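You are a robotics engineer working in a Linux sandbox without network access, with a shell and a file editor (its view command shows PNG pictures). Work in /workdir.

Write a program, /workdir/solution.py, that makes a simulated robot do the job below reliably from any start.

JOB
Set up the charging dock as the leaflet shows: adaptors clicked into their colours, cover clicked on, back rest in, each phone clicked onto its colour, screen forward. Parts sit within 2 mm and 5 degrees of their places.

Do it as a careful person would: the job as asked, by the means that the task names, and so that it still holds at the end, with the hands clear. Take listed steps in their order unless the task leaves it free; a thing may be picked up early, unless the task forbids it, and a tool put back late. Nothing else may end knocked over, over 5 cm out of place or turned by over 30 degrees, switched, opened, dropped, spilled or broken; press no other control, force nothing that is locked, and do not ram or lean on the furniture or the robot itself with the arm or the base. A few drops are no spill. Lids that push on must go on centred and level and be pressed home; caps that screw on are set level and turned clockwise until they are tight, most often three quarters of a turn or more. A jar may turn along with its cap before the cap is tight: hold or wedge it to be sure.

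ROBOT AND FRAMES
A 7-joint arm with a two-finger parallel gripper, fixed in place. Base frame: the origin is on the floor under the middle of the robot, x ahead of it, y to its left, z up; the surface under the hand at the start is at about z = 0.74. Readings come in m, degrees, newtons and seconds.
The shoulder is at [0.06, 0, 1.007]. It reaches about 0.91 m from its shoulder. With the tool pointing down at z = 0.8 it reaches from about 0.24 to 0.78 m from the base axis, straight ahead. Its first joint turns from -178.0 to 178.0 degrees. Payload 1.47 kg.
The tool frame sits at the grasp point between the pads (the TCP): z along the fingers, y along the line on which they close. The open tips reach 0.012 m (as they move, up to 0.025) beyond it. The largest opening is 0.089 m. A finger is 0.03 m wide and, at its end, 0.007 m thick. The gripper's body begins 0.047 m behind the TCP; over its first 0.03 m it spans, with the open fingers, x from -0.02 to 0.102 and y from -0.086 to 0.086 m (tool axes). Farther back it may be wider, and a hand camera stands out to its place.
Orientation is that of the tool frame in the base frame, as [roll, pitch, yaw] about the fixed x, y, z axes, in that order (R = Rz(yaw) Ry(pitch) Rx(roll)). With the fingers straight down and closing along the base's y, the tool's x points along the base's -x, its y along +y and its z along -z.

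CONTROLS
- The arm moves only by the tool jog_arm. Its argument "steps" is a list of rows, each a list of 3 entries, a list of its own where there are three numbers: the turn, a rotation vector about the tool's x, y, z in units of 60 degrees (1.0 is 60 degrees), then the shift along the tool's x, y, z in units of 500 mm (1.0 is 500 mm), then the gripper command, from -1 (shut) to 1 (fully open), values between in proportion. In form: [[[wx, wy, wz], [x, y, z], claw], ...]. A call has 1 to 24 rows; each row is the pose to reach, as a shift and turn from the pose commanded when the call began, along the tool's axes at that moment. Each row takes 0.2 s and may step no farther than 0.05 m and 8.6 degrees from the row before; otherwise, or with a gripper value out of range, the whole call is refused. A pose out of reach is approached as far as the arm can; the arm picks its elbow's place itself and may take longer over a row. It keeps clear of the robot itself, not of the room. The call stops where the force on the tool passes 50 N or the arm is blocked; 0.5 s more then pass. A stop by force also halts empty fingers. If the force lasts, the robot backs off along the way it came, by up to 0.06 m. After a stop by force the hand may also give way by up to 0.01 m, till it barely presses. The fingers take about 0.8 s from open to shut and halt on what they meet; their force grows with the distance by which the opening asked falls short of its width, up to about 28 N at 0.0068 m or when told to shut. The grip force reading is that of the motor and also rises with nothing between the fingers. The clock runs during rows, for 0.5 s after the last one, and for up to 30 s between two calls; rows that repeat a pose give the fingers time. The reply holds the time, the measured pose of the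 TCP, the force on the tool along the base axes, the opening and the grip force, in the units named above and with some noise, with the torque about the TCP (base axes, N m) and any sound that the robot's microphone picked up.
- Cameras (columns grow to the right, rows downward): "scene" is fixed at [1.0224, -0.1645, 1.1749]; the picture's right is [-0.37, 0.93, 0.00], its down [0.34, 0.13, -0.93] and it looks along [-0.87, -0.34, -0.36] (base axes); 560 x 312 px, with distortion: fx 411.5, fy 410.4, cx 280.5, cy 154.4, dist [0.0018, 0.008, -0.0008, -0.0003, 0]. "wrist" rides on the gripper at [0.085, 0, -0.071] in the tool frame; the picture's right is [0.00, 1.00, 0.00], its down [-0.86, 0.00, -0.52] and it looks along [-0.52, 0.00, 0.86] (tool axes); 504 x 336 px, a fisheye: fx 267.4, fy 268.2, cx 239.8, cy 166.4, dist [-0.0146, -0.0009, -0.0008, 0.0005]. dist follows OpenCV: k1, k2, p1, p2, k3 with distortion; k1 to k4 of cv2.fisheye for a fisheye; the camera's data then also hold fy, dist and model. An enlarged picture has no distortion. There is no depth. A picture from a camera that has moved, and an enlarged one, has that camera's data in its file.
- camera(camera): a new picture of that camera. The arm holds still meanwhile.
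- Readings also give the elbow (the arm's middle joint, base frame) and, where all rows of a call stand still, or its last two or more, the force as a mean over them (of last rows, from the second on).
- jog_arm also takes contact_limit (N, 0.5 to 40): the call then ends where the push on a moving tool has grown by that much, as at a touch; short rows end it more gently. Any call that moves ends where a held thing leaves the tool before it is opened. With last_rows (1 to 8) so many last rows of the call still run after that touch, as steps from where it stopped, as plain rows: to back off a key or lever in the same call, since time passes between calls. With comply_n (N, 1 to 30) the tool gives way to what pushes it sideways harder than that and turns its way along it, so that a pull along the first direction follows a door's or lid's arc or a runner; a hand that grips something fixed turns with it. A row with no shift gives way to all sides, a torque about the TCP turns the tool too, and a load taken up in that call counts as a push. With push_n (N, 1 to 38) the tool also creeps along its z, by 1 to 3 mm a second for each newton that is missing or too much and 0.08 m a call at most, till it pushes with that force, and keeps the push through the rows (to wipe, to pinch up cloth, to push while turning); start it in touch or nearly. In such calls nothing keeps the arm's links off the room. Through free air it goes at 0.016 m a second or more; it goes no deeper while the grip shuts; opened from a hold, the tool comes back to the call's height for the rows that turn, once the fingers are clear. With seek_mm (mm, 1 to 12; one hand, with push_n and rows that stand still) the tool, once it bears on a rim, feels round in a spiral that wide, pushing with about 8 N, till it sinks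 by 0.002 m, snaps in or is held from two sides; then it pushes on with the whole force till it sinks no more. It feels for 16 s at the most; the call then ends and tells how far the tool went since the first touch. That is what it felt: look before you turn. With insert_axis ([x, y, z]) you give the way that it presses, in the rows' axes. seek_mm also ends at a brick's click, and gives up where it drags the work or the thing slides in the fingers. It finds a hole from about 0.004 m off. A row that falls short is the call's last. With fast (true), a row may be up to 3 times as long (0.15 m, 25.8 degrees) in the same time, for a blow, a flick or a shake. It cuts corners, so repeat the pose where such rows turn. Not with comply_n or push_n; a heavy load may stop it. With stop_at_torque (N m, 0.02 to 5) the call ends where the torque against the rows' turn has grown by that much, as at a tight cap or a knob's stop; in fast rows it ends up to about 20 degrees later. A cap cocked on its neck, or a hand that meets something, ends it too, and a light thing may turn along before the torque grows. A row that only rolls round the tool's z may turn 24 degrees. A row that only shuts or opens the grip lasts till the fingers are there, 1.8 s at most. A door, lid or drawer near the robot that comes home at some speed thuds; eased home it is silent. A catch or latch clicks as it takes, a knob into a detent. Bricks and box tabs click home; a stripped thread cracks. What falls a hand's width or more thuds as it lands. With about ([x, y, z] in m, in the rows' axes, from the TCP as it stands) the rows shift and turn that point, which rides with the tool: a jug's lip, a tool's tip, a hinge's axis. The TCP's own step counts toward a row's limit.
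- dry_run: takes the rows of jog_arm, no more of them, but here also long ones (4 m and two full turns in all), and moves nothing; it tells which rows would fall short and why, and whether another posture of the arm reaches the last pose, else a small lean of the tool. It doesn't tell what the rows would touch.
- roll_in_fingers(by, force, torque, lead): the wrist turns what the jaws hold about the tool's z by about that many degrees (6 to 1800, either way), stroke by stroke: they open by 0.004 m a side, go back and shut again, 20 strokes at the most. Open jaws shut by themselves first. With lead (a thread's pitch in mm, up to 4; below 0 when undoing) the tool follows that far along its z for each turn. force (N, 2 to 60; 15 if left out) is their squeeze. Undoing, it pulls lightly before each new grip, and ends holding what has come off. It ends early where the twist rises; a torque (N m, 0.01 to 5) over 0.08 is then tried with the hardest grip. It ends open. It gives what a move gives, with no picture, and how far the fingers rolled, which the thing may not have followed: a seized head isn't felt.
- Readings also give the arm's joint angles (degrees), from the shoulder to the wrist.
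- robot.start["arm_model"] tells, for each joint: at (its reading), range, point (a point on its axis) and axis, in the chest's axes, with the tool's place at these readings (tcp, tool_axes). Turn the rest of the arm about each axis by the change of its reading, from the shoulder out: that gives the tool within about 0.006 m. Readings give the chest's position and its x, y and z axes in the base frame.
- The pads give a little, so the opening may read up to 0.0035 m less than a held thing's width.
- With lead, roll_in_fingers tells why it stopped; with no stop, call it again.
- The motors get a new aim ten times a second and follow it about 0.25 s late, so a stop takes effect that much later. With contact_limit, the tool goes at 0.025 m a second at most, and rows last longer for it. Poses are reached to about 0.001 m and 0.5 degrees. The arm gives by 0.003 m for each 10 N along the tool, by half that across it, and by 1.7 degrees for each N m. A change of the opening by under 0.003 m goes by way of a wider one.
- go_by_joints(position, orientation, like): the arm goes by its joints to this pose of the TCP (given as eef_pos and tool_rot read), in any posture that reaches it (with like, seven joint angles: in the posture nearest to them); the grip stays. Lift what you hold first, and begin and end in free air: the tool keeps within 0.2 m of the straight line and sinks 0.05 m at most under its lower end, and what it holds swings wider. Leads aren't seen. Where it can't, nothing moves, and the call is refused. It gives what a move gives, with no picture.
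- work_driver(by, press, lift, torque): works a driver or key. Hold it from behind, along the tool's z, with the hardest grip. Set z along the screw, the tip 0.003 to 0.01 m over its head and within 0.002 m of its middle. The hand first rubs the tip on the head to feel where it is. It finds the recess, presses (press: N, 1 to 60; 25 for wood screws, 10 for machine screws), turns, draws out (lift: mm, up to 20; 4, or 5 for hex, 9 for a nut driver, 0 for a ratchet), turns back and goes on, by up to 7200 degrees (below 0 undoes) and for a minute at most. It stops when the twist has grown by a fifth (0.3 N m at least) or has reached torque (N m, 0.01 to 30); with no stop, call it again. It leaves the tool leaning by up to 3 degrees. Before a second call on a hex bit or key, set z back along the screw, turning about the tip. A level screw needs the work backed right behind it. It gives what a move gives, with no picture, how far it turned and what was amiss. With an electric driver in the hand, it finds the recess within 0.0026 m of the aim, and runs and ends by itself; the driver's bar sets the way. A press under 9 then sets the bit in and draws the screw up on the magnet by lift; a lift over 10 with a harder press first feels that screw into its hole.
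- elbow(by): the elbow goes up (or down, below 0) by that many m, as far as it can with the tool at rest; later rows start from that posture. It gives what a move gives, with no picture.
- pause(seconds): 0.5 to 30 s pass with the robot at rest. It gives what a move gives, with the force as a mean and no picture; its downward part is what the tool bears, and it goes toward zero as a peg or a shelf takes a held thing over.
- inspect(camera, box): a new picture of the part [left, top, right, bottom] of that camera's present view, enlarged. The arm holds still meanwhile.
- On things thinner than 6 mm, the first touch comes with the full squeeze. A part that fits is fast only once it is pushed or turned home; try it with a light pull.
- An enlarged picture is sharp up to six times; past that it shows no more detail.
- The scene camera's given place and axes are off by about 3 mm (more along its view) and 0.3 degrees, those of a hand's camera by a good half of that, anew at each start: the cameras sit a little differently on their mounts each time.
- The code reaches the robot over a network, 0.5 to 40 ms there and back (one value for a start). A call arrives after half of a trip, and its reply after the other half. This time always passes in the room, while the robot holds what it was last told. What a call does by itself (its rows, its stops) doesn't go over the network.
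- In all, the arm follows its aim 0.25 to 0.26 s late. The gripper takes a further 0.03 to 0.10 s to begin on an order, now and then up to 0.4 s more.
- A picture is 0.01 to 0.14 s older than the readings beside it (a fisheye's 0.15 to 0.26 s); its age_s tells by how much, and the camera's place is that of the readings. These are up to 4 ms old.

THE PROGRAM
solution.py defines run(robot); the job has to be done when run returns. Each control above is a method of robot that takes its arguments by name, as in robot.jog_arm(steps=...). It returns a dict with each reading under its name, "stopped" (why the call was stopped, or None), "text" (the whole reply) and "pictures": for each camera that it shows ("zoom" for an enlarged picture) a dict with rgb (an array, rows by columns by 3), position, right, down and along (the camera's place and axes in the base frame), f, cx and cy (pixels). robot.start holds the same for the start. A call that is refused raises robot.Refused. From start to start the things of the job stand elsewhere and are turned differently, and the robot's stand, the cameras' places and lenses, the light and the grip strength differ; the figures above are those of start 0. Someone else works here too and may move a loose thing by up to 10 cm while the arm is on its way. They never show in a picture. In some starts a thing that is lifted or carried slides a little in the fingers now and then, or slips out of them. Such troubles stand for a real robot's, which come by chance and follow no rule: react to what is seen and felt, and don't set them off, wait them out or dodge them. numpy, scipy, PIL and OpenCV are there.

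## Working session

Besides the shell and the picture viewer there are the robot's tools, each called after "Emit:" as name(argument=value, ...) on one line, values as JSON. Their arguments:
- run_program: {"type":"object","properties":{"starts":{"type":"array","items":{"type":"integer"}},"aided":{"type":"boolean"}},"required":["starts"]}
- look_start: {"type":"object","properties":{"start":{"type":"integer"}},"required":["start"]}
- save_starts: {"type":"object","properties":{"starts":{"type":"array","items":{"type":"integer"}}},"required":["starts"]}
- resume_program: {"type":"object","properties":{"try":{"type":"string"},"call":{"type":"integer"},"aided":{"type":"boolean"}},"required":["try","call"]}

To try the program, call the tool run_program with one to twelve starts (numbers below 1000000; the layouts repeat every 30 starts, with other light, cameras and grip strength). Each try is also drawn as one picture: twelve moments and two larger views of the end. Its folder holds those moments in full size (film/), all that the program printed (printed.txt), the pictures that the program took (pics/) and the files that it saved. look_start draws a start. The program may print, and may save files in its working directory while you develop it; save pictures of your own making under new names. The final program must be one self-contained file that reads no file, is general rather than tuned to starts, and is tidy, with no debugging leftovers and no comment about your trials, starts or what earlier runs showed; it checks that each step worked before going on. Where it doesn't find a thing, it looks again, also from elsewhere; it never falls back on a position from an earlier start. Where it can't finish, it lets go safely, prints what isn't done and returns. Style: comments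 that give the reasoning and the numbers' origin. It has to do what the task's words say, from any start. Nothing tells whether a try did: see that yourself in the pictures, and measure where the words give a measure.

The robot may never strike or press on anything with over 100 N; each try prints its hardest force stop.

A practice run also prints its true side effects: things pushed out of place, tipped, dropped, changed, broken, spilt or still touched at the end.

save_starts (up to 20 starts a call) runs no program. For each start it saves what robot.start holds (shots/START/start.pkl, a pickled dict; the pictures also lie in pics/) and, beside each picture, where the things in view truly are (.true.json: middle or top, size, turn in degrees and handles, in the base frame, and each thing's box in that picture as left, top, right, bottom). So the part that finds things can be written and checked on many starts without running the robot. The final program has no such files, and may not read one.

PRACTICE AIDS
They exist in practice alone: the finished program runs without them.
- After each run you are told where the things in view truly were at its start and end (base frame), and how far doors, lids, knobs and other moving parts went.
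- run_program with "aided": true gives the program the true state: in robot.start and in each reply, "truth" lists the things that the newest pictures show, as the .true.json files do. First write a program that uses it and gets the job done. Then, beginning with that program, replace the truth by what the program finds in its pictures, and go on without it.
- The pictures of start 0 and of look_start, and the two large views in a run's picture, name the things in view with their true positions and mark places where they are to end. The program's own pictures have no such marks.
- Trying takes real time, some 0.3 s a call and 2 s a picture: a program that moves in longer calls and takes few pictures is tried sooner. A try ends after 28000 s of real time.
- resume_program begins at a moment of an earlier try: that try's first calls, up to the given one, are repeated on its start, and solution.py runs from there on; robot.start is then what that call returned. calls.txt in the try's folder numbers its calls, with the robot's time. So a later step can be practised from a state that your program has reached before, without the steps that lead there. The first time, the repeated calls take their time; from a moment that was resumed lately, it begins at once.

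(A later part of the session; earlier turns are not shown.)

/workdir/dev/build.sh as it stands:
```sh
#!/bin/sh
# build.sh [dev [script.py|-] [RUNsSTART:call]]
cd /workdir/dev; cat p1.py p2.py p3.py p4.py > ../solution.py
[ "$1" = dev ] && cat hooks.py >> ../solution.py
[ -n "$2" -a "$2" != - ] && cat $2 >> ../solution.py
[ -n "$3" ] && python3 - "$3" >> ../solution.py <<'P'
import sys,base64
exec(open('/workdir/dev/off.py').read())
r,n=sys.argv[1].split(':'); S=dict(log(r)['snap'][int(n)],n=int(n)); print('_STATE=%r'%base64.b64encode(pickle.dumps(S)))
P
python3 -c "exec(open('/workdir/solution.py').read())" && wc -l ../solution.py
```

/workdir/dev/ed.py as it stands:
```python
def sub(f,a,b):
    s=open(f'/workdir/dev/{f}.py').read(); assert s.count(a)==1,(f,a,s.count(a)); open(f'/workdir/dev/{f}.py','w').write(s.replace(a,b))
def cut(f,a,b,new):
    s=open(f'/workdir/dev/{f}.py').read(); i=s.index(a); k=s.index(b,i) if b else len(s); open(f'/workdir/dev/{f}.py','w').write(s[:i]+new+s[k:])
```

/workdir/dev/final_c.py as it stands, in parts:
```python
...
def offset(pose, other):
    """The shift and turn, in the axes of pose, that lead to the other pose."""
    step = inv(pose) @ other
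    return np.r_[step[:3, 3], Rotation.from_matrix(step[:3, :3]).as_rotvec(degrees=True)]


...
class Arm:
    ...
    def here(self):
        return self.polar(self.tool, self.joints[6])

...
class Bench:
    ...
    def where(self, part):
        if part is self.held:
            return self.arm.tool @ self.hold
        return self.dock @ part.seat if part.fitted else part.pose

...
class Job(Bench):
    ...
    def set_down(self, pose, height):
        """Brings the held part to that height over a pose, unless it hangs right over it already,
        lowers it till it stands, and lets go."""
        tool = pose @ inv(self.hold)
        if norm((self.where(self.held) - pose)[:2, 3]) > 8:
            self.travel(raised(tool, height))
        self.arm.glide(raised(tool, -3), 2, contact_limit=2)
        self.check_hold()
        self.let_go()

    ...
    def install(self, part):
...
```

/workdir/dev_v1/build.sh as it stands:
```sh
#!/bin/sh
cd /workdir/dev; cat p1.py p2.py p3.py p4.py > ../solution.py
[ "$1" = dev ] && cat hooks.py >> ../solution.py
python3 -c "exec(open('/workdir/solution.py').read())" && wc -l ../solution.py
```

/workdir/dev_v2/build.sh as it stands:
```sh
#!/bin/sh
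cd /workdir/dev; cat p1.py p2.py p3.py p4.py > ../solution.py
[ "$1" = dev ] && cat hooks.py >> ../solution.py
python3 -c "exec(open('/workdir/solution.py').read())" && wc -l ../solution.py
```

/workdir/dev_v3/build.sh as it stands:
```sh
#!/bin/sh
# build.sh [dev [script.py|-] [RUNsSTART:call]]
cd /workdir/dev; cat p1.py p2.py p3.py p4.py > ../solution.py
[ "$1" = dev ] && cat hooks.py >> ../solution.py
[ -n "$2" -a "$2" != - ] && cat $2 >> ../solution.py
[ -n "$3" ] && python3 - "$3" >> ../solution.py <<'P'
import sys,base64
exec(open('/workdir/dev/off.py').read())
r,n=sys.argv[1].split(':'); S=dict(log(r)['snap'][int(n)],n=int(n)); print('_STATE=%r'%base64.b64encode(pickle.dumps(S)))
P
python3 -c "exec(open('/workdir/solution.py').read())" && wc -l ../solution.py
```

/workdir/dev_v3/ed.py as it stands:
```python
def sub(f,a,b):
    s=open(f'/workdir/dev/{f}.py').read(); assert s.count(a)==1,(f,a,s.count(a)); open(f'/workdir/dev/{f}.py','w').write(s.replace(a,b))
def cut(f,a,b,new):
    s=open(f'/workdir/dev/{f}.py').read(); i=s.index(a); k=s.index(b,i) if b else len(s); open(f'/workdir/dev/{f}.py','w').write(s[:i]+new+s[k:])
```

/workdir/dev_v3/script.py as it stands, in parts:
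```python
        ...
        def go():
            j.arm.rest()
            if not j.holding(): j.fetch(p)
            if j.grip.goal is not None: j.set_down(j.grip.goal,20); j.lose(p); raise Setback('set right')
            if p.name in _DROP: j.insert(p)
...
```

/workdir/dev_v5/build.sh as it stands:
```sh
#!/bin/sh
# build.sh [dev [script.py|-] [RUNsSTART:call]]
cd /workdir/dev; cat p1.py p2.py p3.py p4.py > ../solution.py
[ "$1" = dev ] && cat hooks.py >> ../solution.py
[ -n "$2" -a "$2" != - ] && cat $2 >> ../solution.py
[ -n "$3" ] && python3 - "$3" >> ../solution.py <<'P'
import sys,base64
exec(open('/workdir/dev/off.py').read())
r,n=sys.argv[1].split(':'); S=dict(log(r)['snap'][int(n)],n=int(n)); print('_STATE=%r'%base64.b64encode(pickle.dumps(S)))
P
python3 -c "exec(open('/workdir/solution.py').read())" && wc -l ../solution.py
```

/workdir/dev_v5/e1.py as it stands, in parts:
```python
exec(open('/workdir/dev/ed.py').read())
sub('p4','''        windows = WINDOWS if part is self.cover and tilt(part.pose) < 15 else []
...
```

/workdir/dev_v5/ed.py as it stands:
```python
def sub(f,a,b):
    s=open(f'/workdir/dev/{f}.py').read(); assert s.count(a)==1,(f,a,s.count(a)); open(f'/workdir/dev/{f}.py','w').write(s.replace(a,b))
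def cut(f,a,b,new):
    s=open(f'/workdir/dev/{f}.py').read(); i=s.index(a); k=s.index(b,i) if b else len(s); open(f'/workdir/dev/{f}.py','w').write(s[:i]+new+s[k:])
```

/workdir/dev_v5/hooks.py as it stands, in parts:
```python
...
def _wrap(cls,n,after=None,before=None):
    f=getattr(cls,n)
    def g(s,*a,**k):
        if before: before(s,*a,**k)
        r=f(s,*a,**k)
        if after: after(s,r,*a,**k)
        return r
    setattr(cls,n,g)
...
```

```bash
cd /workdir; cat runs/073_start326/printed.txt | tail -30; sed -n '150,330p' runs/073_start326/calls.txt | cut -c1-150 | head -120
```

```text
blue adaptor, attempt 1: the arm was stopped on its way
blue adaptor, attempt 2: it first had to be set right
blue adaptor, attempt 3: it first had to be set right
blue adaptor, attempt 4: it first had to be set right
blue adaptor, attempt 5: it first had to be set right
blue adaptor, attempt 6: it first had to be set right
blue adaptor, attempt 7: it first had to be set right
blue adaptor, attempt 8: it first had to be set right
blue adaptor, attempt 9: it first had to be set right
blue adaptor, attempt 10: it first had to be set right
blue adaptor, attempt 11: it first had to be set right
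blue adaptor, attempt 12: it first had to be set right
blue adaptor, attempt 13: it first had to be set right
blue adaptor, attempt 14: it first had to be set right
blue adaptor, attempt 15: it first had to be set right
Gave up. blue adaptor: no success in 15 attempts
Not fitted: blue adaptor, dark cover, white back rest, blue phone, green phone, red phone
150 182.7 s camera
151 182.8 s inspect
152 184.7 s jog_arm
153 186.0 s jog_arm
154 187.2 s pause
155 187.2 s camera
156 187.3 s inspect
157 190.4 s jog_arm
158 191.2 s jog_arm
159 192.3 s pause
160 192.4 s camera
161 192.4 s inspect
162 195.0 s jog_arm
163 197.5 s jog_arm
164 198.3 s jog_arm
165 199.4 s pause
166 199.4 s camera
167 199.5 s inspect
168 202.7 s jog_arm
169 205.5 s jog_arm
170 206.3 s jog_arm
171 207.4 s pause
172 207.4 s camera
173 207.5 s inspect
174 230.7 s jog_arm
175 231.9 s jog_arm
176 234.7 s jog_arm
177 237.4 s jog_arm
178 240.8 s jog_arm
179 241.9 s jog_arm
180 242.7 s jog_arm
181 243.8 s jog_arm
182 244.5 s jog_arm
183 245.3 s jog_arm
184 246.0 s jog_arm
185 246.8 s jog_arm
186 247.9 s jog_arm
187 249.0 s jog_arm
188 249.9 s jog_arm
189 251.1 s jog_arm
190 252.2 s pause
191 253.0 s jog_arm
192 254.9 s jog_arm
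193 256.1 s pause
194 256.1 s camera
195 256.2 s inspect
196 258.3 s jog_arm
197 259.8 s jog_arm
198 260.9 s pause
199 261.0 s camera
200 261.0 s inspect
201 264.2 s jog_arm
202 265.0 s jog_arm
203 266.1 s pause
204 266.1 s camera
205 266.2 s inspect
206 268.8 s jog_arm
207 271.3 s jog_arm
208 272.1 s jog_arm
209 273.2 s pause
210 273.2 s camera
211 273.3 s inspect
212 276.4 s jog_arm
213 279.2 s jog_arm
214 279.9 s jog_arm
215 281.1 s pause
216 281.1 s camera
217 281.1 s inspect
218 304.3 s jog_arm
219 306.1 s jog_arm
220 308.9 s jog_arm
221 310.2 s go_by_joints
222 312.9 s jog_arm
223 315.5 s jog_arm
224 316.8 s jog_arm
225 317.5 s jog_arm
226 318.7 s jog_arm
227 319.4 s jog_arm
228 320.2 s jog_arm
229 320.9 s jog_arm
230 321.7 s jog_arm
231 322.8 s jog_arm
232 325.2 s jog_arm
233 326.3 s jog_arm
234 327.5 s jog_arm
235 328.6 s pause
236 329.4 s jog_arm
237 332.1 s jog_arm
238 333.2 s pause
239 333.3 s camera
240 333.4 s inspect
241 335.3 s jog_arm
242 336.6 s jog_arm
243 337.7 s pause
244 337.8 s camera
245 337.8 s inspect
246 341.0 s jog_arm
247 341.7 s jog_arm
248 342.9 s pause
249 342.9 s camera
250 342.9 s inspect
251 345.8 s jog_arm
252 348.3 s jog_arm
253 349.0 s jog_arm
254 350.2 s pause
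255 350.2 s camera
256 350.3 s inspect
257 353.4 s jog_arm
258 356.2 s jog_arm
259 356.9 s jog_arm
260 358.0 s pause
261 358.1 s camera
262 358.1 s inspect
263 376.6 s jog_arm
264 377.9 s jog_arm
265 381.5 s jog_arm
266 385.1 s jog_arm
267 387.0 s jog_arm
268 387.8 s jog_arm
269 388.9 s jog_arm
```

```bash
cd /workdir; python3 - <<'E'
exec(open('dev/ed.py').read())
sub('p4','''        """Brings the held part to that height over a pose, unless it hangs right over it already,
        lowers it till it stands, and lets go."""
        tool = pose @ inv(self.hold)
        if norm((self.where(self.held) - pose)[:2, 3]) > 8:
''','''        """Brings the held part to that height over a pose, unless it already hangs right over it
        and the same way round, lowers it till it stands, and lets go."""
        tool, now = pose @ inv(self.hold), self.where(self.held)
        if norm((now - pose)[:2, 3]) > 8 or norm(offset(now, pose)[3:]) > 10:
''')
E
sh dev/build.sh dev script_326.py
```

```text
1737 ../solution.py
```

Emit:
resume_program(try="073_start326", call=195, aided=true)

```text
start 326: the program ran to its end; ended at 554 s after 222 calls; force stops 0; side effects: none; picture: runs/075_start326/film.png
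truly, at the start (base frame, m): white back rest middle [0.696, 0.3, 0.784], turned -90.0 degrees; red adaptor middle [0.648, 0.515, 0.766], turned -90.0 degrees; green adaptor middle [0.528, 0.515, 0.766], turned -90.0 degrees; blue adaptor middle [0.588, 0.515, 0.766], turned -90.0 degrees; dark dock cover middle [0.393, 0.251, 0.747], turned 80.0 degrees; red cased phone middle [0.666, 0.031, 0.812], turned -90.0 degrees; green cased phone middle [0.51, 0.105, 0.812], turned -90.0 degrees; blue cased phone middle [0.588, 0.068, 0.812], turned -90.0 degrees; white charging dock middle [0.598, 0.3, 0.76], turned -90.0 degrees; grey work board middle [0.588, 0.3, 0.755], turned -90.0 degrees
truly, at the end (base frame, m): white back rest middle [0.696, 0.3, 0.784], turned -90.0 degrees; red adaptor middle [0.598, 0.379, 0.776], turned -90.0 degrees; green adaptor middle [0.598, 0.301, 0.776], turned -90.0 degrees; blue adaptor middle [0.598, 0.222, 0.776], turned -90.0 degrees; dark dock cover middle [0.393, 0.251, 0.747], turned 80.0 degrees; red cased phone middle [0.666, 0.031, 0.812], turned -90.0 degrees; green cased phone middle [0.51, 0.105, 0.812], turned -90.0 degrees; blue cased phone middle [0.588, 0.068, 0.812], turned -90.0 degrees; white charging dock middle [0.598, 0.3, 0.76], turned -90.0 degrees; grey work board middle [0.588, 0.3, 0.755], turned -90.0 degrees; dock leaflet middle [0.858, 0.361, 0.873], turned -92.0 degrees
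   now at [112.0, -83.9, -15.8, 0.0, -0.0, -152.0] 90
attempt 1 it first had to be set right
   now at [111.0, -84.9, -5.8, -0.0, -0.0, 23.0] 0
attempt 2 it first had to be set right
calls 222 real 318
```

```bash
cd /workdir; sh dev/build.sh; cp solution.py dev/final_d.py; diff dev/final_c.py solution.py
```

```text
1564 ../solution.py
1390,1393c1390,1393
<         """Brings the held part to that height over a pose, unless it hangs right over it already,
<         lowers it till it stands, and lets go."""
<         tool = pose @ inv(self.hold)
<         if norm((self.where(self.held) - pose)[:2, 3]) > 8:
---
>         """Brings the held part to that height over a pose, unless it already hangs right over it
>         and the same way round, lowers it till it stands, and lets go."""
>         tool, now = pose @ inv(self.hold), self.where(self.held)
>         if norm((now - pose)[:2, 3]) > 8 or norm(offset(now, pose)[3:]) > 10:
```

Emit:
run_program(starts=[400,401,403,404,405,406,408,409,410,411,416,420])

```text
start 400: the program ran to its end; ended at 454 s after 372 calls; force stops 0; side effects: none; picture: runs/076_start400/film.png
truly, at the start (base frame, m): white back rest middle [0.3, -0.646, 0.784], turned -180.0 degrees; red adaptor middle [0.515, -0.598, 0.766], turned -180.0 degrees; green adaptor middle [0.515, -0.478, 0.766], turned 180.0 degrees; blue adaptor middle [0.515, -0.538, 0.766], turned -180.0 degrees; dark dock cover middle [0.257, -0.397, 0.754], turned -143.0 degrees; red cased phone middle [0.031, -0.616, 0.812], turned -180.0 degrees; green cased phone middle [0.105, -0.46, 0.812], turned -180.0 degrees; blue cased phone middle [0.068, -0.538, 0.812], turned -180.0 degrees; white charging dock middle [0.3, -0.548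, 0.76], turned -180.0 degrees; grey work board middle [0.3, -0.538, 0.755], turned -180.0 degrees; dock leaflet middle [0.299, -0.803, 0.873], turned -179.0 degrees
truly, at the end (base frame, m): white back rest middle [0.301, -0.557, 0.81], turned 180.0 degrees; dark dock cover middle [0.3, -0.546, 0.779], turned 180.0 degrees; red cased phone middle [0.378, -0.548, 0.847], turned -180.0 degrees; green cased phone middle [0.3, -0.548, 0.847], turned -180.0 degrees; blue cased phone middle [0.222, -0.548, 0.847], turned 180.0 degrees; white charging dock middle [0.3, -0.548, 0.76], turned 180.0 degrees; grey work board middle [0.3, -0.538, 0.755], turned -180.0 degrees; dock leaflet middle [0.299, -0.803, 0.873], turned -179.0 degrees

start 401: the program ran to its end; ended at 470 s after 383 calls; force stops 0; side effects: none; picture: runs/076_start401/film.png
truly, at the start (base frame, m): white back rest middle [0.696, 0.3, 0.784], turned -90.0 degrees; red adaptor middle [0.648, 0.515, 0.766], turned -90.0 degrees; green adaptor middle [0.528, 0.515, 0.766], turned -90.0 degrees; blue adaptor middle [0.588, 0.515, 0.766], turned -90.0 degrees; dark dock cover middle [0.365, 0.375, 0.747], turned -105.0 degrees; red cased phone middle [0.666, 0.031, 0.812], turned -90.0 degrees; green cased phone middle [0.51, 0.105, 0.812], turned -90.0 degrees; blue cased phone middle [0.588, 0.068, 0.812], turned -90.0 degrees; white charging dock middle [0.598, 0.3, 0.76], turned -90.0 degrees; grey work board middle [0.588, 0.3, 0.755], turned -90.0 degrees
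truly, at the end (base frame, m): white back rest middle [0.606, 0.301, 0.81], turned -90.0 degrees; dark dock cover middle [0.596, 0.3, 0.779], turned -90.0 degrees; red cased phone middle [0.598, 0.378, 0.847], turned -90.0 degrees; green cased phone middle [0.598, 0.3, 0.847], turned -90.0 degrees; blue cased phone middle [0.598, 0.222, 0.847], turned -90.0 degrees; white charging dock middle [0.598, 0.3, 0.76], turned -90.0 degrees; grey work board middle [0.588, 0.3, 0.755], turned -90.0 degrees; dock leaflet middle [0.872, 0.199, 0.873], turned -91.0 degrees

start 403: the program ran to its end; ended at 470 s after 372 calls; force stops 0; side effects: none; picture: runs/076_start403/film.png
truly, at the start (base frame, m): white back rest middle [0.3, -0.646, 0.784], turned 180.0 degrees; red adaptor middle [0.515, -0.598, 0.766], turned -180.0 degrees; green adaptor middle [0.515, -0.478, 0.766], turned 180.0 degrees; blue adaptor middle [0.515, -0.538, 0.766], turned -180.0 degrees; dark dock cover middle [0.316, -0.406, 0.755], turned 7.0 degrees; red cased phone middle [0.031, -0.616, 0.812], turned -180.0 degrees; green cased phone middle [0.105, -0.46, 0.812], turned -180.0 degrees; blue cased phone middle [0.068, -0.538, 0.812], turned -180.0 degrees
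truly, at the end (base frame, m): white back rest middle [0.301, -0.556, 0.81], turned 180.0 degrees; dark dock cover middle [0.3, -0.546, 0.779], turned 180.0 degrees; red cased phone middle [0.378, -0.548, 0.847], turned 180.0 degrees; green cased phone middle [0.3, -0.548, 0.847], turned 180.0 degrees; blue cased phone middle [0.222, -0.548, 0.847], turned -180.0 degrees; white charging dock middle [0.3, -0.548, 0.76], turned -180.0 degrees; grey work board middle [0.3, -0.538, 0.755], turned 180.0 degrees; dock leaflet middle [0.355, -0.82, 0.873], turned -179.0 degrees

start 404: the program ran to its end; ended at 436 s after 363 calls; force stops 0; side effects: none; picture: runs/076_start404/film.png
truly, at the start (base frame, m): white back rest middle [0.696, 0.2, 0.784], turned -90.0 degrees; red adaptor middle [0.648, 0.415, 0.766], turned -90.0 degrees; green adaptor middle [0.528, 0.415, 0.766], turned -90.0 degrees; blue adaptor middle [0.588, 0.415, 0.766], turned -90.0 degrees; dark dock cover middle [0.496, 0.2, 0.755], turned -90.0 degrees; red cased phone middle [0.666, -0.069, 0.812], turned -90.0 degrees; green cased phone middle [0.51, 0.005, 0.812], turned -90.0 degrees; blue cased phone middle [0.588, -0.032, 0.812], turned -90.0 degrees
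truly, at the end (base frame, m): white back rest middle [0.606, 0.201, 0.81], turned -90.0 degrees; dark dock cover middle [0.596, 0.2, 0.779], turned -90.0 degrees; red cased phone middle [0.598, 0.278, 0.847], turned -90.0 degrees; green cased phone middle [0.598, 0.2, 0.847], turned -90.0 degrees; blue cased phone middle [0.598, 0.122, 0.847], turned -90.0 degrees; white charging dock middle [0.598, 0.2, 0.76], turned -90.0 degrees; grey work board middle [0.588, 0.2, 0.755], turned -90.0 degrees; dock leaflet middle [0.839, 0.198, 0.873], turned -90.0 degrees

start 405: the program ran to its end; ended at 457 s after 377 calls; force stops 0; side effects: none; picture: runs/076_start405/film.png
truly, at the start (base frame, m): white back rest middle [0.3, -0.646, 0.784], turned 180.0 degrees; red adaptor middle [0.515, -0.598, 0.766], turned 180.0 degrees; green adaptor middle [0.515, -0.478, 0.766], turned 180.0 degrees; blue adaptor middle [0.515, -0.538, 0.766], turned 180.0 degrees; dark dock cover middle [0.311, -0.332, 0.751], turned -31.0 degrees; red cased phone middle [0.031, -0.616, 0.812], turned 180.0 degrees; green cased phone middle [0.105, -0.46, 0.812], turned 180.0 degrees; blue cased phone middle [0.068, -0.538, 0.812], turned 180.0 degrees; white charging dock middle [0.3, -0.548, 0.76], turned 180.0 degrees; grey work board middle [0.3, -0.538, 0.755], turned 180.0 degrees
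truly, at the end (base frame, m): white back rest middle [0.3, -0.557, 0.81], turned -180.0 degrees; dark dock cover middle [0.3, -0.546, 0.779], turned 180.0 degrees; red cased phone middle [0.378, -0.548, 0.847], turned -180.0 degrees; green cased phone middle [0.3, -0.548, 0.847], turned -180.0 degrees; blue cased phone middle [0.222, -0.548, 0.847], turned -180.0 degrees; white charging dock middle [0.3, -0.548, 0.76], turned 180.0 degrees; grey work board middle [0.3, -0.538, 0.755], turned -180.0 degrees; dock leaflet middle [0.384, -0.814, 0.873], turned -179.0 degrees

start 406: the program ran to its end; ended at 427 s after 351 calls; force stops 0; side effects: none; picture: runs/076_start406/film.png
truly, at the start (base frame, m): white back rest middle [0.25, -0.646, 0.784], turned 180.0 degrees; red adaptor middle [0.465, -0.598, 0.766], turned -180.0 degrees; green adaptor middle [0.465, -0.478, 0.766], turned 180.0 degrees; blue adaptor middle [0.465, -0.538, 0.766], turned -180.0 degrees; dark dock cover middle [0.221, -0.371, 0.753], turned 125.0 degrees; red cased phone middle [-0.019, -0.616, 0.812], turned -180.0 degrees; green cased phone middle [0.055, -0.46, 0.812], turned -180.0 degrees; blue cased phone middle [0.018, -0.538, 0.812], turned -180.0 degrees; white charging dock middle [0.25, -0.548, 0.76], turned 180.0 degrees; grey work board middle [0.25, -0.538, 0.755], turned 180.0 degrees; dock leaflet middle [0.288, -0.799, 0.873], turned 176.0 degrees
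truly, at the end (base frame, m): white back rest middle [0.25, -0.557, 0.81], turned 180.0 degrees; dark dock cover middle [0.25, -0.546, 0.779], turned 180.0 degrees; red cased phone middle [0.328, -0.548, 0.847], turned 180.0 degrees; green cased phone middle [0.25, -0.548, 0.847], turned 180.0 degrees; blue cased phone middle [0.172, -0.548, 0.847], turned -180.0 degrees; white charging dock middle [0.25, -0.548, 0.76], turned -180.0 degrees; grey work board middle [0.25, -0.538, 0.755], turned -180.0 degrees; dock leaflet middle [0.288, -0.799, 0.873], turned 176.0 degrees

start 408: the program ran to its end; ended at 727 s after 478 calls; force stops 0; side effects: none; picture: runs/076_start408/film.png
truly, at the start (base frame, m): white back rest middle [0.25, -0.646, 0.784], turned 180.0 degrees; red adaptor middle [0.465, -0.598, 0.766], turned -180.0 degrees; green adaptor middle [0.465, -0.478, 0.766], turned 180.0 degrees; blue adaptor middle [0.465, -0.538, 0.766], turned -180.0 degrees; dark dock cover middle [0.199, -0.315, 0.747], turned 23.0 degrees; red cased phone middle [-0.019, -0.616, 0.812], turned -180.0 degrees; green cased phone middle [0.055, -0.46, 0.812], turned -180.0 degrees; blue cased phone middle [0.018, -0.538, 0.812], turned -180.0 degrees; white charging dock middle [0.25, -0.548, 0.76], turned 180.0 degrees; grey work board middle [0.25, -0.538, 0.755], turned 180.0 degrees
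truly, at the end (base frame, m): white back rest middle [0.25, -0.646, 0.784], turned -180.0 degrees; red adaptor middle [0.328, -0.548, 0.777], turned 180.0 degrees; green adaptor middle [0.25, -0.548, 0.777], turned -180.0 degrees; blue adaptor middle [0.172, -0.548, 0.776], turned 180.0 degrees; dark dock cover middle [0.137, -0.257, 0.747], turned 22.0 degrees; red cased phone middle [-0.019, -0.616, 0.812], turned -180.0 degrees; green cased phone middle [0.055, -0.46, 0.812], turned -180.0 degrees; blue cased phone middle [0.018, -0.538, 0.812], turned -180.0 degrees; grey work board middle [0.25, -0.538, 0.755], turned -180.0 degrees; white charging dock middle [0.25, -0.548, 0.76], turned -180.0 degrees
dark cover, attempt 1: it is not where it was
dark cover, attempt 2: the arm was stopped on its way
dark cover, attempt 3: the arm was stopped on its way
dark cover, attempt 4: the arm was stopped on its way
dark cover, attempt 5: it was not held well
dark cover, attempt 6: the arm was stopped on its way
dark cover, attempt 7: the arm was stopped on its way
dark cover, attempt 8: the arm was stopped on its way
dark cover, attempt 9: it was not held well
dark cover, attempt 10: the arm was stopped on its way
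dark cover, attempt 11: the arm was stopped on its way
dark cover, attempt 12: the arm was stopped on its way
dark cover, attempt 13: it was not held well
dark cover, attempt 14: the arm was stopped on its way
dark cover, attempt 15: the arm was stopped on its way
Gave up. dark cover: no success in 15 attempts
Not fitted: dark cover, white back rest, blue phone, green phone, red phone

start 409: the program ran to its end; ended at 462 s after 363 calls; force stops 0; side effects: none; picture: runs/076_start409/film.png
truly, at the start (base frame, m): white back rest middle [0.746, 0.2, 0.784], turned -90.0 degrees; red adaptor middle [0.698, 0.415, 0.766], turned -90.0 degrees; green adaptor middle [0.578, 0.415, 0.766], turned -90.0 degrees; blue adaptor middle [0.638, 0.415, 0.766], turned -90.0 degrees; dark dock cover middle [0.457, 0.308, 0.753], turned -160.0 degrees; red cased phone middle [0.716, -0.069, 0.812], turned -90.0 degrees; green cased phone middle [0.56, 0.005, 0.812], turned -90.0 degrees; blue cased phone middle [0.638, -0.032, 0.812], turned -90.0 degrees; white charging dock middle [0.648, 0.2, 0.76], turned -90.0 degrees; grey work board middle [0.638, 0.2, 0.755], turned -90.0 degrees
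truly, at the end (base frame, m): white back rest middle [0.656, 0.2, 0.81], turned -90.0 degrees; dark dock cover middle [0.646, 0.2, 0.779], turned -90.0 degrees; red cased phone middle [0.648, 0.278, 0.847], turned -90.0 degrees; green cased phone middle [0.648, 0.2, 0.847], turned -90.0 degrees; blue cased phone middle [0.648, 0.122, 0.847], turned -90.0 degrees; white charging dock middle [0.648, 0.2, 0.76], turned -90.0 degrees; grey work board middle [0.638, 0.2, 0.755], turned -90.0 degrees; dock leaflet middle [0.911, 0.278, 0.873], turned -86.0 degrees

start 410: the program ran to its end; ended at 512 s after 412 calls; force stops 0; side effects: none; picture: runs/076_start410/film.png
truly, at the start (base frame, m): white back rest middle [0.696, 0.25, 0.784], turned -90.0 degrees; red adaptor middle [0.648, 0.465, 0.766], turned -90.0 degrees; green adaptor middle [0.528, 0.465, 0.766], turned -90.0 degrees; blue adaptor middle [0.588, 0.465, 0.766], turned -90.0 degrees; dark dock cover middle [0.431, 0.282, 0.753], turned -50.0 degrees; red cased phone middle [0.666, -0.019, 0.812], turned -90.0 degrees; green cased phone middle [0.51, 0.055, 0.812], turned -90.0 degrees; blue cased phone middle [0.588, 0.018, 0.812], turned -90.0 degrees; white charging dock middle [0.598, 0.25, 0.76], turned -90.0 degrees; grey work board middle [0.588, 0.25, 0.755], turned -90.0 degrees
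truly, at the end (base frame, m): white back rest middle [0.606, 0.251, 0.81], turned -90.0 degrees; dark dock cover middle [0.596, 0.25, 0.779], turned -90.0 degrees; red cased phone middle [0.598, 0.328, 0.847], turned -90.0 degrees; green cased phone middle [0.598, 0.25, 0.847], turned -90.0 degrees; blue cased phone middle [0.598, 0.172, 0.847], turned -90.0 degrees; white charging dock middle [0.598, 0.25, 0.76], turned -90.0 degrees; grey work board middle [0.588, 0.25, 0.755], turned -90.0 degrees; dock leaflet middle [0.839, 0.224, 0.873], turned -89.0 degrees
dark cover, attempt 1: it is not between the fingers

start 411: the program ran to its end; ended at 454 s after 368 calls; force stops 0; side effects: none; picture: runs/076_start411/film.png
truly, at the start (base frame, m): white back rest middle [0.696, 0.25, 0.784], turned -90.0 degrees; red adaptor middle [0.648, 0.465, 0.766], turned -90.0 degrees; green adaptor middle [0.528, 0.465, 0.766], turned -90.0 degrees; blue adaptor middle [0.588, 0.465, 0.766], turned -90.0 degrees; dark dock cover middle [0.403, 0.256, 0.752], turned -131.0 degrees; red cased phone middle [0.666, -0.019, 0.812], turned -90.0 degrees; green cased phone middle [0.51, 0.055, 0.812], turned -90.0 degrees; blue cased phone middle [0.588, 0.018, 0.812], turned -90.0 degrees
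truly, at the end (base frame, m): white back rest middle [0.606, 0.251, 0.81], turned -90.0 degrees; dark dock cover middle [0.596, 0.25, 0.779], turned -90.0 degrees; red cased phone middle [0.598, 0.328, 0.847], turned -90.0 degrees; green cased phone middle [0.598, 0.25, 0.847], turned -90.0 degrees; blue cased phone middle [0.598, 0.172, 0.847], turned -90.0 degrees; white charging dock middle [0.598, 0.25, 0.76], turned -90.0 degrees; grey work board middle [0.588, 0.25, 0.755], turned -90.0 degrees; dock leaflet middle [0.861, 0.302, 0.873], turned -88.0 degrees

start 416: the program ran to its end; ended at 491 s after 398 calls; force stops 0; side effects: none; picture: runs/076_start416/film.png
truly, at the start (base frame, m): white back rest middle [0.696, 0.3, 0.784], turned -90.0 degrees; red adaptor middle [0.648, 0.515, 0.766], turned -90.0 degrees; green adaptor middle [0.528, 0.515, 0.766], turned -90.0 degrees; blue adaptor middle [0.588, 0.515, 0.766], turned -90.0 degrees; dark dock cover middle [0.394, 0.251, 0.747], turned 80.0 degrees; red cased phone middle [0.666, 0.031, 0.812], turned -90.0 degrees; green cased phone middle [0.51, 0.105, 0.812], turned -90.0 degrees; blue cased phone middle [0.588, 0.068, 0.812], turned -90.0 degrees
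truly, at the end (base frame, m): white back rest middle [0.607, 0.301, 0.81], turned -90.0 degrees; dark dock cover middle [0.596, 0.3, 0.779], turned -90.0 degrees; red cased phone middle [0.598, 0.378, 0.847], turned -90.0 degrees; green cased phone middle [0.598, 0.3, 0.847], turned -90.0 degrees; blue cased phone middle [0.598, 0.222, 0.847], turned -90.0 degrees; white charging dock middle [0.598, 0.3, 0.76], turned -90.0 degrees; grey work board middle [0.588, 0.3, 0.755], turned -90.0 degrees; dock leaflet middle [0.858, 0.361, 0.873], turned -92.0 degrees

start 420: the program ran to its end; ended at 485 s after 394 calls; force stops 0; side effects: none; picture: runs/076_start420/film.png
truly, at the start (base frame, m): white back rest middle [0.35, -0.646, 0.784], turned 180.0 degrees; red adaptor middle [0.565, -0.598, 0.766], turned -180.0 degrees; green adaptor middle [0.565, -0.478, 0.766], turned 180.0 degrees; blue adaptor middle [0.565, -0.538, 0.766], turned -180.0 degrees; dark dock cover middle [0.419, -0.426, 0.755], turned 173.0 degrees; red cased phone middle [0.081, -0.616, 0.812], turned -180.0 degrees; green cased phone middle [0.155, -0.46, 0.812], turned -180.0 degrees; blue cased phone middle [0.118, -0.538, 0.812], turned -180.0 degrees; white charging dock middle [0.35, -0.548, 0.76], turned 180.0 degrees; grey work board middle [0.35, -0.538, 0.755], turned 180.0 degrees
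truly, at the end (base frame, m): white back rest middle [0.35, -0.557, 0.81], turned -180.0 degrees; dark dock cover middle [0.35, -0.546, 0.779], turned -180.0 degrees; red cased phone middle [0.428, -0.548, 0.847], turned -180.0 degrees; green cased phone middle [0.35, -0.548, 0.847], turned 180.0 degrees; blue cased phone middle [0.272, -0.548, 0.847], turned 180.0 degrees; white charging dock middle [0.35, -0.548, 0.76], turned -180.0 degrees; grey work board middle [0.35, -0.538, 0.755], turned 180.0 degrees; dock leaflet middle [0.289, -0.79, 0.873], turned -179.0 degrees
```

```bash
cd /workdir; cmp solution.py dev/final_d.py && echo same; awk 'NR>=150' runs/076_start408/calls.txt | cut -c1-60 | head -150 | tr '\n' ';'; ls runs/076_start408 runs/076_start408/pics | head -90 | tr '\n' ' '
```

```text
same
150 179.9 s jog_arm;151 180.7 s jog_arm;152 181.4 s jog_arm;153 182.2 s jog_arm;154 183.3 s jog_arm;155 184.8 s jog_arm;156 185.9 s jog_arm;157 187.0 s jog_arm;158 188.2 s jog_arm;159 189.3 s jog_arm;160 190.5 s jog_arm;161 191.6 s jog_arm;162 192.8 s jog_arm;163 194.3 s jog_arm;164 195.5 s jog_arm;165 196.6 s pause;166 197.8 s jog_arm;167 200.8 s jog_arm;168 202.0 s go_by_joints;169 204.7 s jog_arm;170 205.9 s pause;171 205.9 s inspect;172 209.0 s jog_arm;173 211.7 s jog_arm;174 212.8 s go_by_joints;175 214.0 s pause;176 214.0 s camera;177 214.2 s inspect;178 216.0 s jog_arm;179 217.2 s jog_arm;180 218.3 s pause;181 218.3 s camera;182 218.4 s inspect;183 221.9 s jog_arm;184 222.7 s jog_arm;185 223.8 s pause;186 223.8 s camera;187 223.9 s inspect;188 226.5 s jog_arm;189 229.0 s jog_arm;190 229.8 s jog_arm;191 230.9 s pause;192 231.0 s camera;193 231.0 s inspect;194 233.9 s jog_arm;195 236.7 s jog_arm;196 237.4 s jog_arm;197 238.6 s pause;198 238.6 s camera;199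 238.6 s inspect;200 246.7 s jog_arm;201 247.6 s jog_arm;202 250.8 s jog_arm;203 253.9 s jog_arm;204 257.1 s jog_arm;205 259.6 s jog_arm;206 260.7 s go_by_joints;207 261.8 s pause;208 261.9 s inspect;209 262.7 s jog_arm;210 263.6 s jog_arm;211 264.4 s jog_arm;212 265.1 s jog_arm;213 265.9 s jog_arm;214 266.6 s jog_arm;215 267.8 s jog_arm;216 268.9 s jog_arm;217 270.1 s pause;218 270.1 s inspect;219 275.8 s jog_arm;220 281.5 s jog_arm;221 287.3 s jog_arm;222 288.1 s go_by_joints;223 290.8 s jog_arm;224 291.9 s pause;225 292.7 s jog_arm;226 293.8 s pause;227 293.9 s inspect;228 294.9 s jog_arm;229 296.1 s pause;230 296.8 s jog_arm;231 297.9 s pause;232 298.0 s inspect;233 299.0 s jog_arm;234 300.1 s pause;235 300.9 s jog_arm;236 302.0 s pause;237 302.0 s inspect;238 309.3 s jog_arm;239 310.5 s go_by_joints;240 311.5 s go_by_joints;241 318.1 s jog_arm;242 319.3 s go_by_joints;243 324.6 s jog_arm;244 329.9 s jog_arm;245 335.3 s jog_arm;246 336.5 s jog_arm;247 337.6 s jog_arm;248 338.6 s jog_arm;249 339.7 s pause;250 343.2 s jog_arm;251 344.4 s pause;252 344.4 s camera;253 344.6 s inspect;254 347.8 s jog_arm;255 349.3 s jog_arm;256 350.5 s pause;257 350.5 s camera;258 350.6 s inspect;259 353.8 s jog_arm;260 354.5 s jog_arm;261 355.7 s pause;262 355.7 s camera;263 355.8 s inspect;264 358.4 s jog_arm;265 359.6 s go_by_joints;266 360.8 s go_by_joints;267 364.1 s jog_arm;268 364.9 s jog_arm;269 366.0 s pause;270 366.0 s camera;271 366.1 s inspect;272 368.9 s jog_arm;273 371.6 s jog_arm;274 372.4 s jog_arm;275 373.5 s pause;276 373.6 s camera;277 373.6 s inspect;278 382.2 s jog_arm;279 383.1 s jog_arm;280 386.2 s jog_arm;281 389.4 s jog_arm;282 392.5 s jog_arm;283 394.3 s jog_arm;284 395.4 s go_by_joints;285 396.5 s pause;286 396.6 s inspect;287 397.5 s jog_arm;288 398.5 s jog_arm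;289 399.2 s jog_arm;290 400.0 s jog_arm;291 400.7 s jog_arm;292 401.4 s jog_arm;293 403.1 s jog_arm;294 404.3 s jog_arm;295 405.4 s pause;296 405.4 s inspect;297 411.2 s jog_arm;298 416.8 s jog_arm;299 422.6 s jog_arm;runs/076_start408: calls.txt film film.png pics printed.txt solution.py  runs/076_start408/pics: 000_scene.json 000_scene.png 000_wrist.json 000_wrist.png 001_scene.json 001_scene.png 004_wrist.json 004_wrist.png 009_wrist.json 009_wrist.png 010_zoom.json 010_zoom.png 014_zoom.json 014_zoom.png 019_zoom.json 019_zoom.png 024_zoom.json 024_zoom.png 029_wrist.json 029_wrist.png 030_zoom.json 030_zoom.png 031_zoom.json 031_zoom.png 032_zoom.json 032_zoom.png 033_zoom.json 033_zoom.png 034_zoom.json 034_zoom.png 035_zoom.json 035_zoom.png 036_zoom.json 036_zoom.png 042_wrist.json 042_wrist.png 043_zoom.json 043_zoom.png 044_zoom.json 044_zoom.png 050_wrist.json 050_wrist.png 056_zoom.json 056_zoom.png 070_zoom.json 070_zoom.png 075_zoom.json 075_zoom.png 076_zoom.json 076_zoom.png 104_zoom.json 104_zoom.png 116_zoom.json 116_zoom.png 125_zoom.json 125_zoom.png 126_zoom.json 126_zoom.png 152_zoom.json 152_zoom.png 163_zoom.json 163_zoom.png 171_zoom.json 171_zoom.png 172_zoom.json 172_zoom.png 199_zoom.json 199_zoom.png 205_wrist.json 205_wrist.png 206_zoom.json 206_zoom.png 210_wrist.json 210_wrist.png 211_zoom.json 211_zoom.png 216_wrist.json 216_wrist.png 217_zoom.json 217_zoom.png 222_wrist.json 
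```

View /workdir/runs/076_start408/film.png

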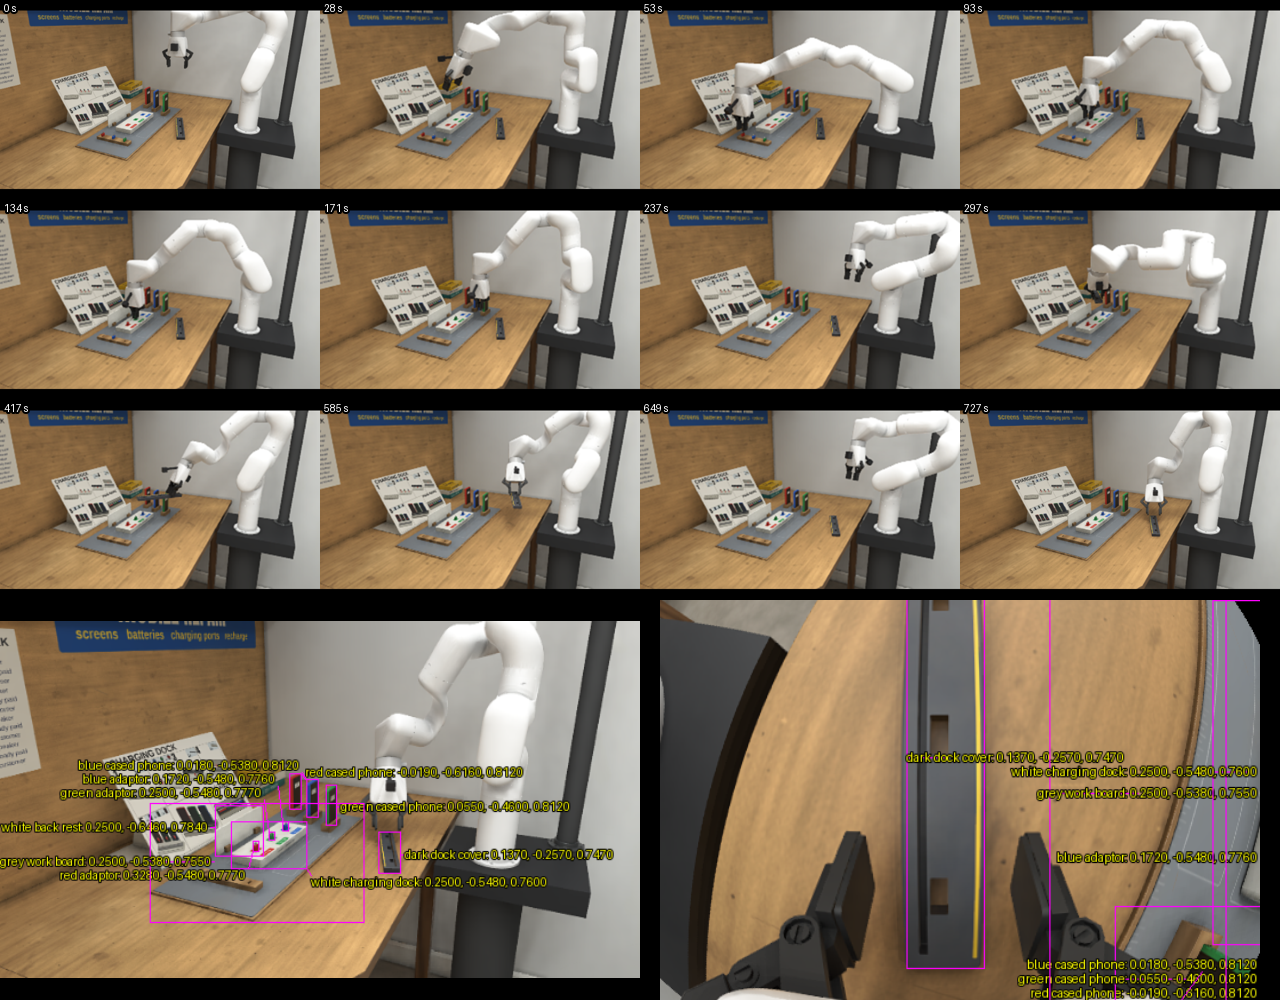

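```bash
cd /workdir
cat > dev/script.py <<'E'
TRIES=3
def _jg(s,r,tools,**o):
    j=_J[0]
    if j and j.held is j.cover: print(f'    [{_N[0]}] jog',len(tools),'J',s.joints.round(0).tolist(),'polar',s.here().round(0).tolist(),'F',s.force.round(1).tolist(),*( [s.reply['text']] if s.stopped else []))
_wrap(Arm,'jog',_jg)
E
sh dev/build.sh dev script.py
```

```text
1727 ../solution.py
```

Emit:
run_program(starts=[408], aided=true)

```text
start 408: the program ran to its end; ended at 193 s after 162 calls; force stops 0; side effects: none; picture: runs/077_start408/film.png
truly, at the start (base frame, m): white back rest middle [0.25, -0.646, 0.784], turned 180.0 degrees; red adaptor middle [0.465, -0.598, 0.766], turned -180.0 degrees; green adaptor middle [0.465, -0.478, 0.766], turned 180.0 degrees; blue adaptor middle [0.465, -0.538, 0.766], turned -180.0 degrees; dark dock cover middle [0.199, -0.315, 0.747], turned 23.0 degrees; red cased phone middle [-0.019, -0.616, 0.812], turned -180.0 degrees; green cased phone middle [0.055, -0.46, 0.812], turned -180.0 degrees; blue cased phone middle [0.018, -0.538, 0.812], turned -180.0 degrees; white charging dock middle [0.25, -0.548, 0.76], turned 180.0 degrees; grey work board middle [0.25, -0.538, 0.755], turned 180.0 degrees
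truly, at the end (base frame, m): white back rest middle [0.25, -0.646, 0.784], turned 180.0 degrees; red adaptor middle [0.328, -0.548, 0.777], turned -180.0 degrees; green adaptor middle [0.25, -0.548, 0.776], turned 180.0 degrees; blue adaptor middle [0.172, -0.548, 0.776], turned 180.0 degrees; dark dock cover middle [0.199, -0.315, 0.747], turned 23.0 degrees; red cased phone middle [-0.019, -0.616, 0.812], turned 180.0 degrees; green cased phone middle [0.055, -0.46, 0.812], turned 180.0 degrees; blue cased phone middle [0.018, -0.538, 0.812], turned 180.0 degrees; white charging dock middle [0.25, -0.548, 0.76], turned 180.0 degrees; grey work board middle [0.25, -0.538, 0.755], turned 180.0 degrees; dock leaflet middle [0.262, -0.82, 0.873], turned 179.0 degrees
Gave up. the phones do not stay in their seats
Not fitted: dark cover, white back rest, blue phone, green phone, red phone
calls 162 real 226
```

```bash
cd /workdir; tail -3 runs/077_start408/calls.txt; cat > dev/script.py <<'E'
def _jg(s,r,tools,**o):
    j=_J[0]
    if j and j.held is j.cover: print(f'    [{_N[0]}] jog',len(tools),'J',s.joints.round(0).tolist(),'polar',s.here().round(0).tolist(),'F',s.force.round(1).tolist(),*( [s.reply['text']] if s.stopped else []))
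_wrap(Arm,'jog',_jg)
def _SCRIPT(j):
    for k in range(3):
        try: j.install(j.cover); break
        except Setback as e: print('attempt',k+1,e)
E
sh dev/build.sh dev script.py 77s408:161
```

```text
160 191.5 s jog_arm
161 192.6 s jog_arm
162 193.4 s jog_arm
1731 ../solution.py
```

Emit:
resume_program(try="077_start408", call=161, aided=true)

```text
start 408: the program ran to its end; ended at 245 s after 37 calls; force stops 0; side effects: none; picture: runs/078_start408/film.png
truly, at the start (base frame, m): white back rest middle [0.25, -0.646, 0.784], turned 180.0 degrees; red adaptor middle [0.465, -0.598, 0.766], turned -180.0 degrees; green adaptor middle [0.465, -0.478, 0.766], turned 180.0 degrees; blue adaptor middle [0.465, -0.538, 0.766], turned -180.0 degrees; dark dock cover middle [0.199, -0.315, 0.747], turned 23.0 degrees; red cased phone middle [-0.019, -0.616, 0.812], turned -180.0 degrees; green cased phone middle [0.055, -0.46, 0.812], turned -180.0 degrees; blue cased phone middle [0.018, -0.538, 0.812], turned -180.0 degrees; white charging dock middle [0.25, -0.548, 0.76], turned 180.0 degrees; grey work board middle [0.25, -0.538, 0.755], turned 180.0 degrees
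truly, at the end (base frame, m): white back rest middle [0.25, -0.646, 0.784], turned 180.0 degrees; red adaptor middle [0.328, -0.548, 0.777], turned 180.0 degrees; green adaptor middle [0.25, -0.548, 0.776], turned 180.0 degrees; blue adaptor middle [0.172, -0.548, 0.776], turned 180.0 degrees; dark dock cover middle [0.25, -0.546, 0.779], turned 180.0 degrees; red cased phone middle [-0.019, -0.616, 0.812], turned 180.0 degrees; green cased phone middle [0.055, -0.46, 0.812], turned 180.0 degrees; blue cased phone middle [0.018, -0.538, 0.812], turned 180.0 degrees; white charging dock middle [0.25, -0.548, 0.76], turned -180.0 degrees; grey work board middle [0.25, -0.538, 0.755], turned 180.0 degrees; dock leaflet middle [0.262, -0.82, 0.873], turned 179.0 degrees
wrist_force: [0.0, -2.1, -1.5]
wrist_torque: [0.29, 0.07, -0.04]
grip_width: 0.0398
finger_force: 27.9
joint angles: [-69.8, 30.8, -4.5, 104.1, 17.6, 44.0, -85.9]
elbow: [0.1245, -0.1858, 1.2299]
joints allow a turn about the tool's z of: [280.0, -130.0]
chest position: [0.0001, -0.0001, 1.0071]
chest axes: [[1.0, 0.0, 0.0], [0.0, 1.0, 0.0001], [0.0, -0.0001, 1.0]]
heard: snap
stopped in row 10: the force on the tool changed by as much as was asked; the commanded pose now lies on the row's line, as far along as the tool got
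calls 198 real 262
```

```bash
cd /workdir; cut -c1-260 runs/078*/log.txt | tail -70
```

```text
[163] PICK dark cover [49.8, -231.3, -22.6, -1.3, 1.1, -157.8] tips [-2.0, 0.0, -1.0] w 40.0 56.0 polar [346.0, -66.0, 772.0, 92.0, 1.0, 9.0]
    [166] untwist [-42.7, 8.5, -28.6, 137.1, 7.4, 30.9, 5.3] -> [-63.3, 7.6, -8.4, 137.0, 1.7, 30.7, 9.3]
  [169] measure dark cover share 0.99 d [-0.7, 1.6, -2.1, -0.0, 0.7, 0.5] TRUE-ERR [-0.4, -0.3, 0.5, -1.0, -0.0, -0.2] tilt 0
    [175] creep True [0.3, 0.2, 0.2] [-0.0, 0.1, 0.1]
[176] PLACE dark cover w 39.8
    [177] jog 3 J [-55.0, -3.0, -8.0, 154.0, -21.0, 31.0, 113.0] polar [344.0, -66.0, 795.0, 92.0, 1.0, 10.0] F [0.2, 0.4, -0.6]
  [179] hold dark cover 0.44 of 4 [96, 96, 70, 20] best [0.1, -0.1, -0.5, -0.1, -0.2, 0.0] used [0.0, 0.0, 0.0, -0.0, -0.0, 0.0] TRUE-ERR [-0.3, 0.1, 0.6, -0.9, 0.1, -0.3] tilt 0
    [180] jog 6 J [-53.0, -14.0, -8.0, 151.0, -17.0, 44.0, 109.0] polar [345.0, -66.0, 860.0, 91.0, 1.0, 10.0] F [0.5, -0.5, -1.0]
    [181] jog 12 J [-51.0, 5.0, -18.0, 134.0, 2.0, 31.0, 5.0] polar [480.0, -69.0, 859.0, 6.0, 1.0, 10.0] F [0.3, 0.0, -1.5]
    [182] jog 11 J [-70.0, 30.0, -6.0, 96.0, 15.0, 53.0, -84.0] polar [602.0, -72.0, 859.0, -72.0, 0.0, 10.0] F [0.0, -0.1, -0.5]
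    [183] jog 2 J [-70.0, 31.0, -5.0, 97.0, 16.0, 50.0, -85.0] polar [602.0, -72.0, 838.0, -72.0, -0.0, 10.0] F [0.2, 0.1, -1.3]
  [185] hold dark cover 0.44 of 4 [91, 92, 56, 24] best [0.0, -0.1, -0.4, 0.0, -0.2, 0.0] used [0.0, 0.0, 0.0, -0.0, -0.0, 0.0] TRUE-ERR [-0.2, -0.7, 0.4, 0.1, -0.1, -0.0] tilt 1
  [186] measure_dock dock share 1.00 d [0.1, -0.0, -0.0, 0.0, -0.0, -0.1] TRUE-ERR [-0.1, 0.1, 0.2, 0.0, -0.0, -0.1] tilt 0
    [187] jog 4 J [-70.0, 28.0, -5.0, 104.0, 17.0, 46.0, -85.0] polar [577.0, -71.0, 831.0, -71.0, 0.0, 10.0] F [1.3, 0.3, -0.9]
    [188] jog 1 J [-70.0, 28.0, -5.0, 104.0, 17.0, 46.0, -85.0] polar [578.0, -71.0, 827.0, -71.0, 0.0, 10.0] F [-0.2, -0.6, -1.5]
    [189] jog 1 J [-70.0, 28.0, -5.0, 104.0, 17.0, 46.0, -85.0] polar [577.0, -71.0, 824.0, -71.0, 0.0, 10.0] F [0.3, -0.6, -0.3]
    [190] jog 1 J [-70.0, 29.0, -5.0, 104.0, 17.0, 46.0, -85.0] polar [577.0, -71.0, 821.0, -71.0, 0.0, 10.0] F [0.1, 0.1, -1.0]
    [191] jog 1 J [-70.0, 29.0, -5.0, 104.0, 17.0, 45.0, -85.0] polar [577.0, -71.0, 819.0, -71.0, 0.0, 10.0] F [-0.9, 0.1, -0.2]
    [191] creep True [0.2, 0.1, -0.4] [-0.0, 0.2, 0.2]
    [192] jog 3 J [-70.0, 29.0, -5.0, 104.0, 17.0, 45.0, -85.0] polar [578.0, -71.0, 819.0, -71.0, 0.0, 10.0] F [0.1, 0.1, -1.0]
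    [192] nudge [0, 0, 0] off [0.5, 0.3, 16.9, 0.0, 0.2, -0.2] F [-0.1, -0.1, -1.0]
    [193] heard: snap stopped in row 10: the force on the tool changed by as much as was asked; the commanded pose now lies on the r
    [193] jog 10 J [-70.0, 31.0, -4.0, 104.0, 18.0, 44.0, -86.0] polar [578.0, -71.0, 802.0, -71.0, 0.0, 10.0] F [0.0, -2.1, -1.5] t: 239.2
eef_pos: [0.2485, -0.5461, 0.8024]
tool_rot: [-179.5, -10.1, -0.4]
wrist_force: [0.0, -2.1, -1.5]
wrist_torque: [0.29, 0.07, -0.04]
grip_width: 0.0398
finger_force: 27.9
joint angles: [-69.8, 30.8, -4.5, 104.1, 17.6, 44.0, -85.9]
elbow: [0.1245, -0.1858, 1.2299]
joints allow a turn about the tool's z of: [280.0, -130.0]
chest position: [0.0001, -0.0001, 1.0071]
chest axes: [[1.0, 0.0, 0.0], [0.0, 1.0, 0.0001], [0.0, -0.0001, 1.0]]
heard: snap
stopped in row 10: the force on the tool changed by as much as was asked; the commanded pose now lies on the row's line, as far along as the tool got
    [194] jog 3 J [-70.0, 31.0, -4.0, 104.0, 18.0, 44.0, -86.0] polar [578.0, -71.0, 802.0, -71.0, 1.0, 10.0] F [-1.3, 1.7, 2.6]
    [194] nudge [0.0, -0.4, -2.5] off [-0.1, 0.1, 0.3, -0.7, 0.2, -0.2] F [1.3, -1.7, 2.6]
    [195] jog 3 J [-70.0, 31.0, -4.0, 104.0, 18.0, 44.0, -86.0] polar [578.0, -71.0, 802.0, -71.0, 1.0, 10.0] F [-0.9, 2.7, 6.9]
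    [195] nudge [-0.1, 0.2, -2.5] off [-0.1, 0.1, 0.3, -0.7, 0.2, -0.2] F [0.9, -2.7, 6.9]
    [196] jog 3 J [-70.0, 31.0, -4.0, 104.0, 18.0, 44.0, -86.0] polar [578.0, -71.0, 802.0, -71.0, 1.0, 10.0] F [-0.1, 0.7, 3.7]
    [196] nudge [0.0, 0.0, 1.7] off [-0.2, 0.1, 0.3, -0.7, 0.2, -0.2] F [0.1, -0.7, 3.7]
calls 198 real 262
```

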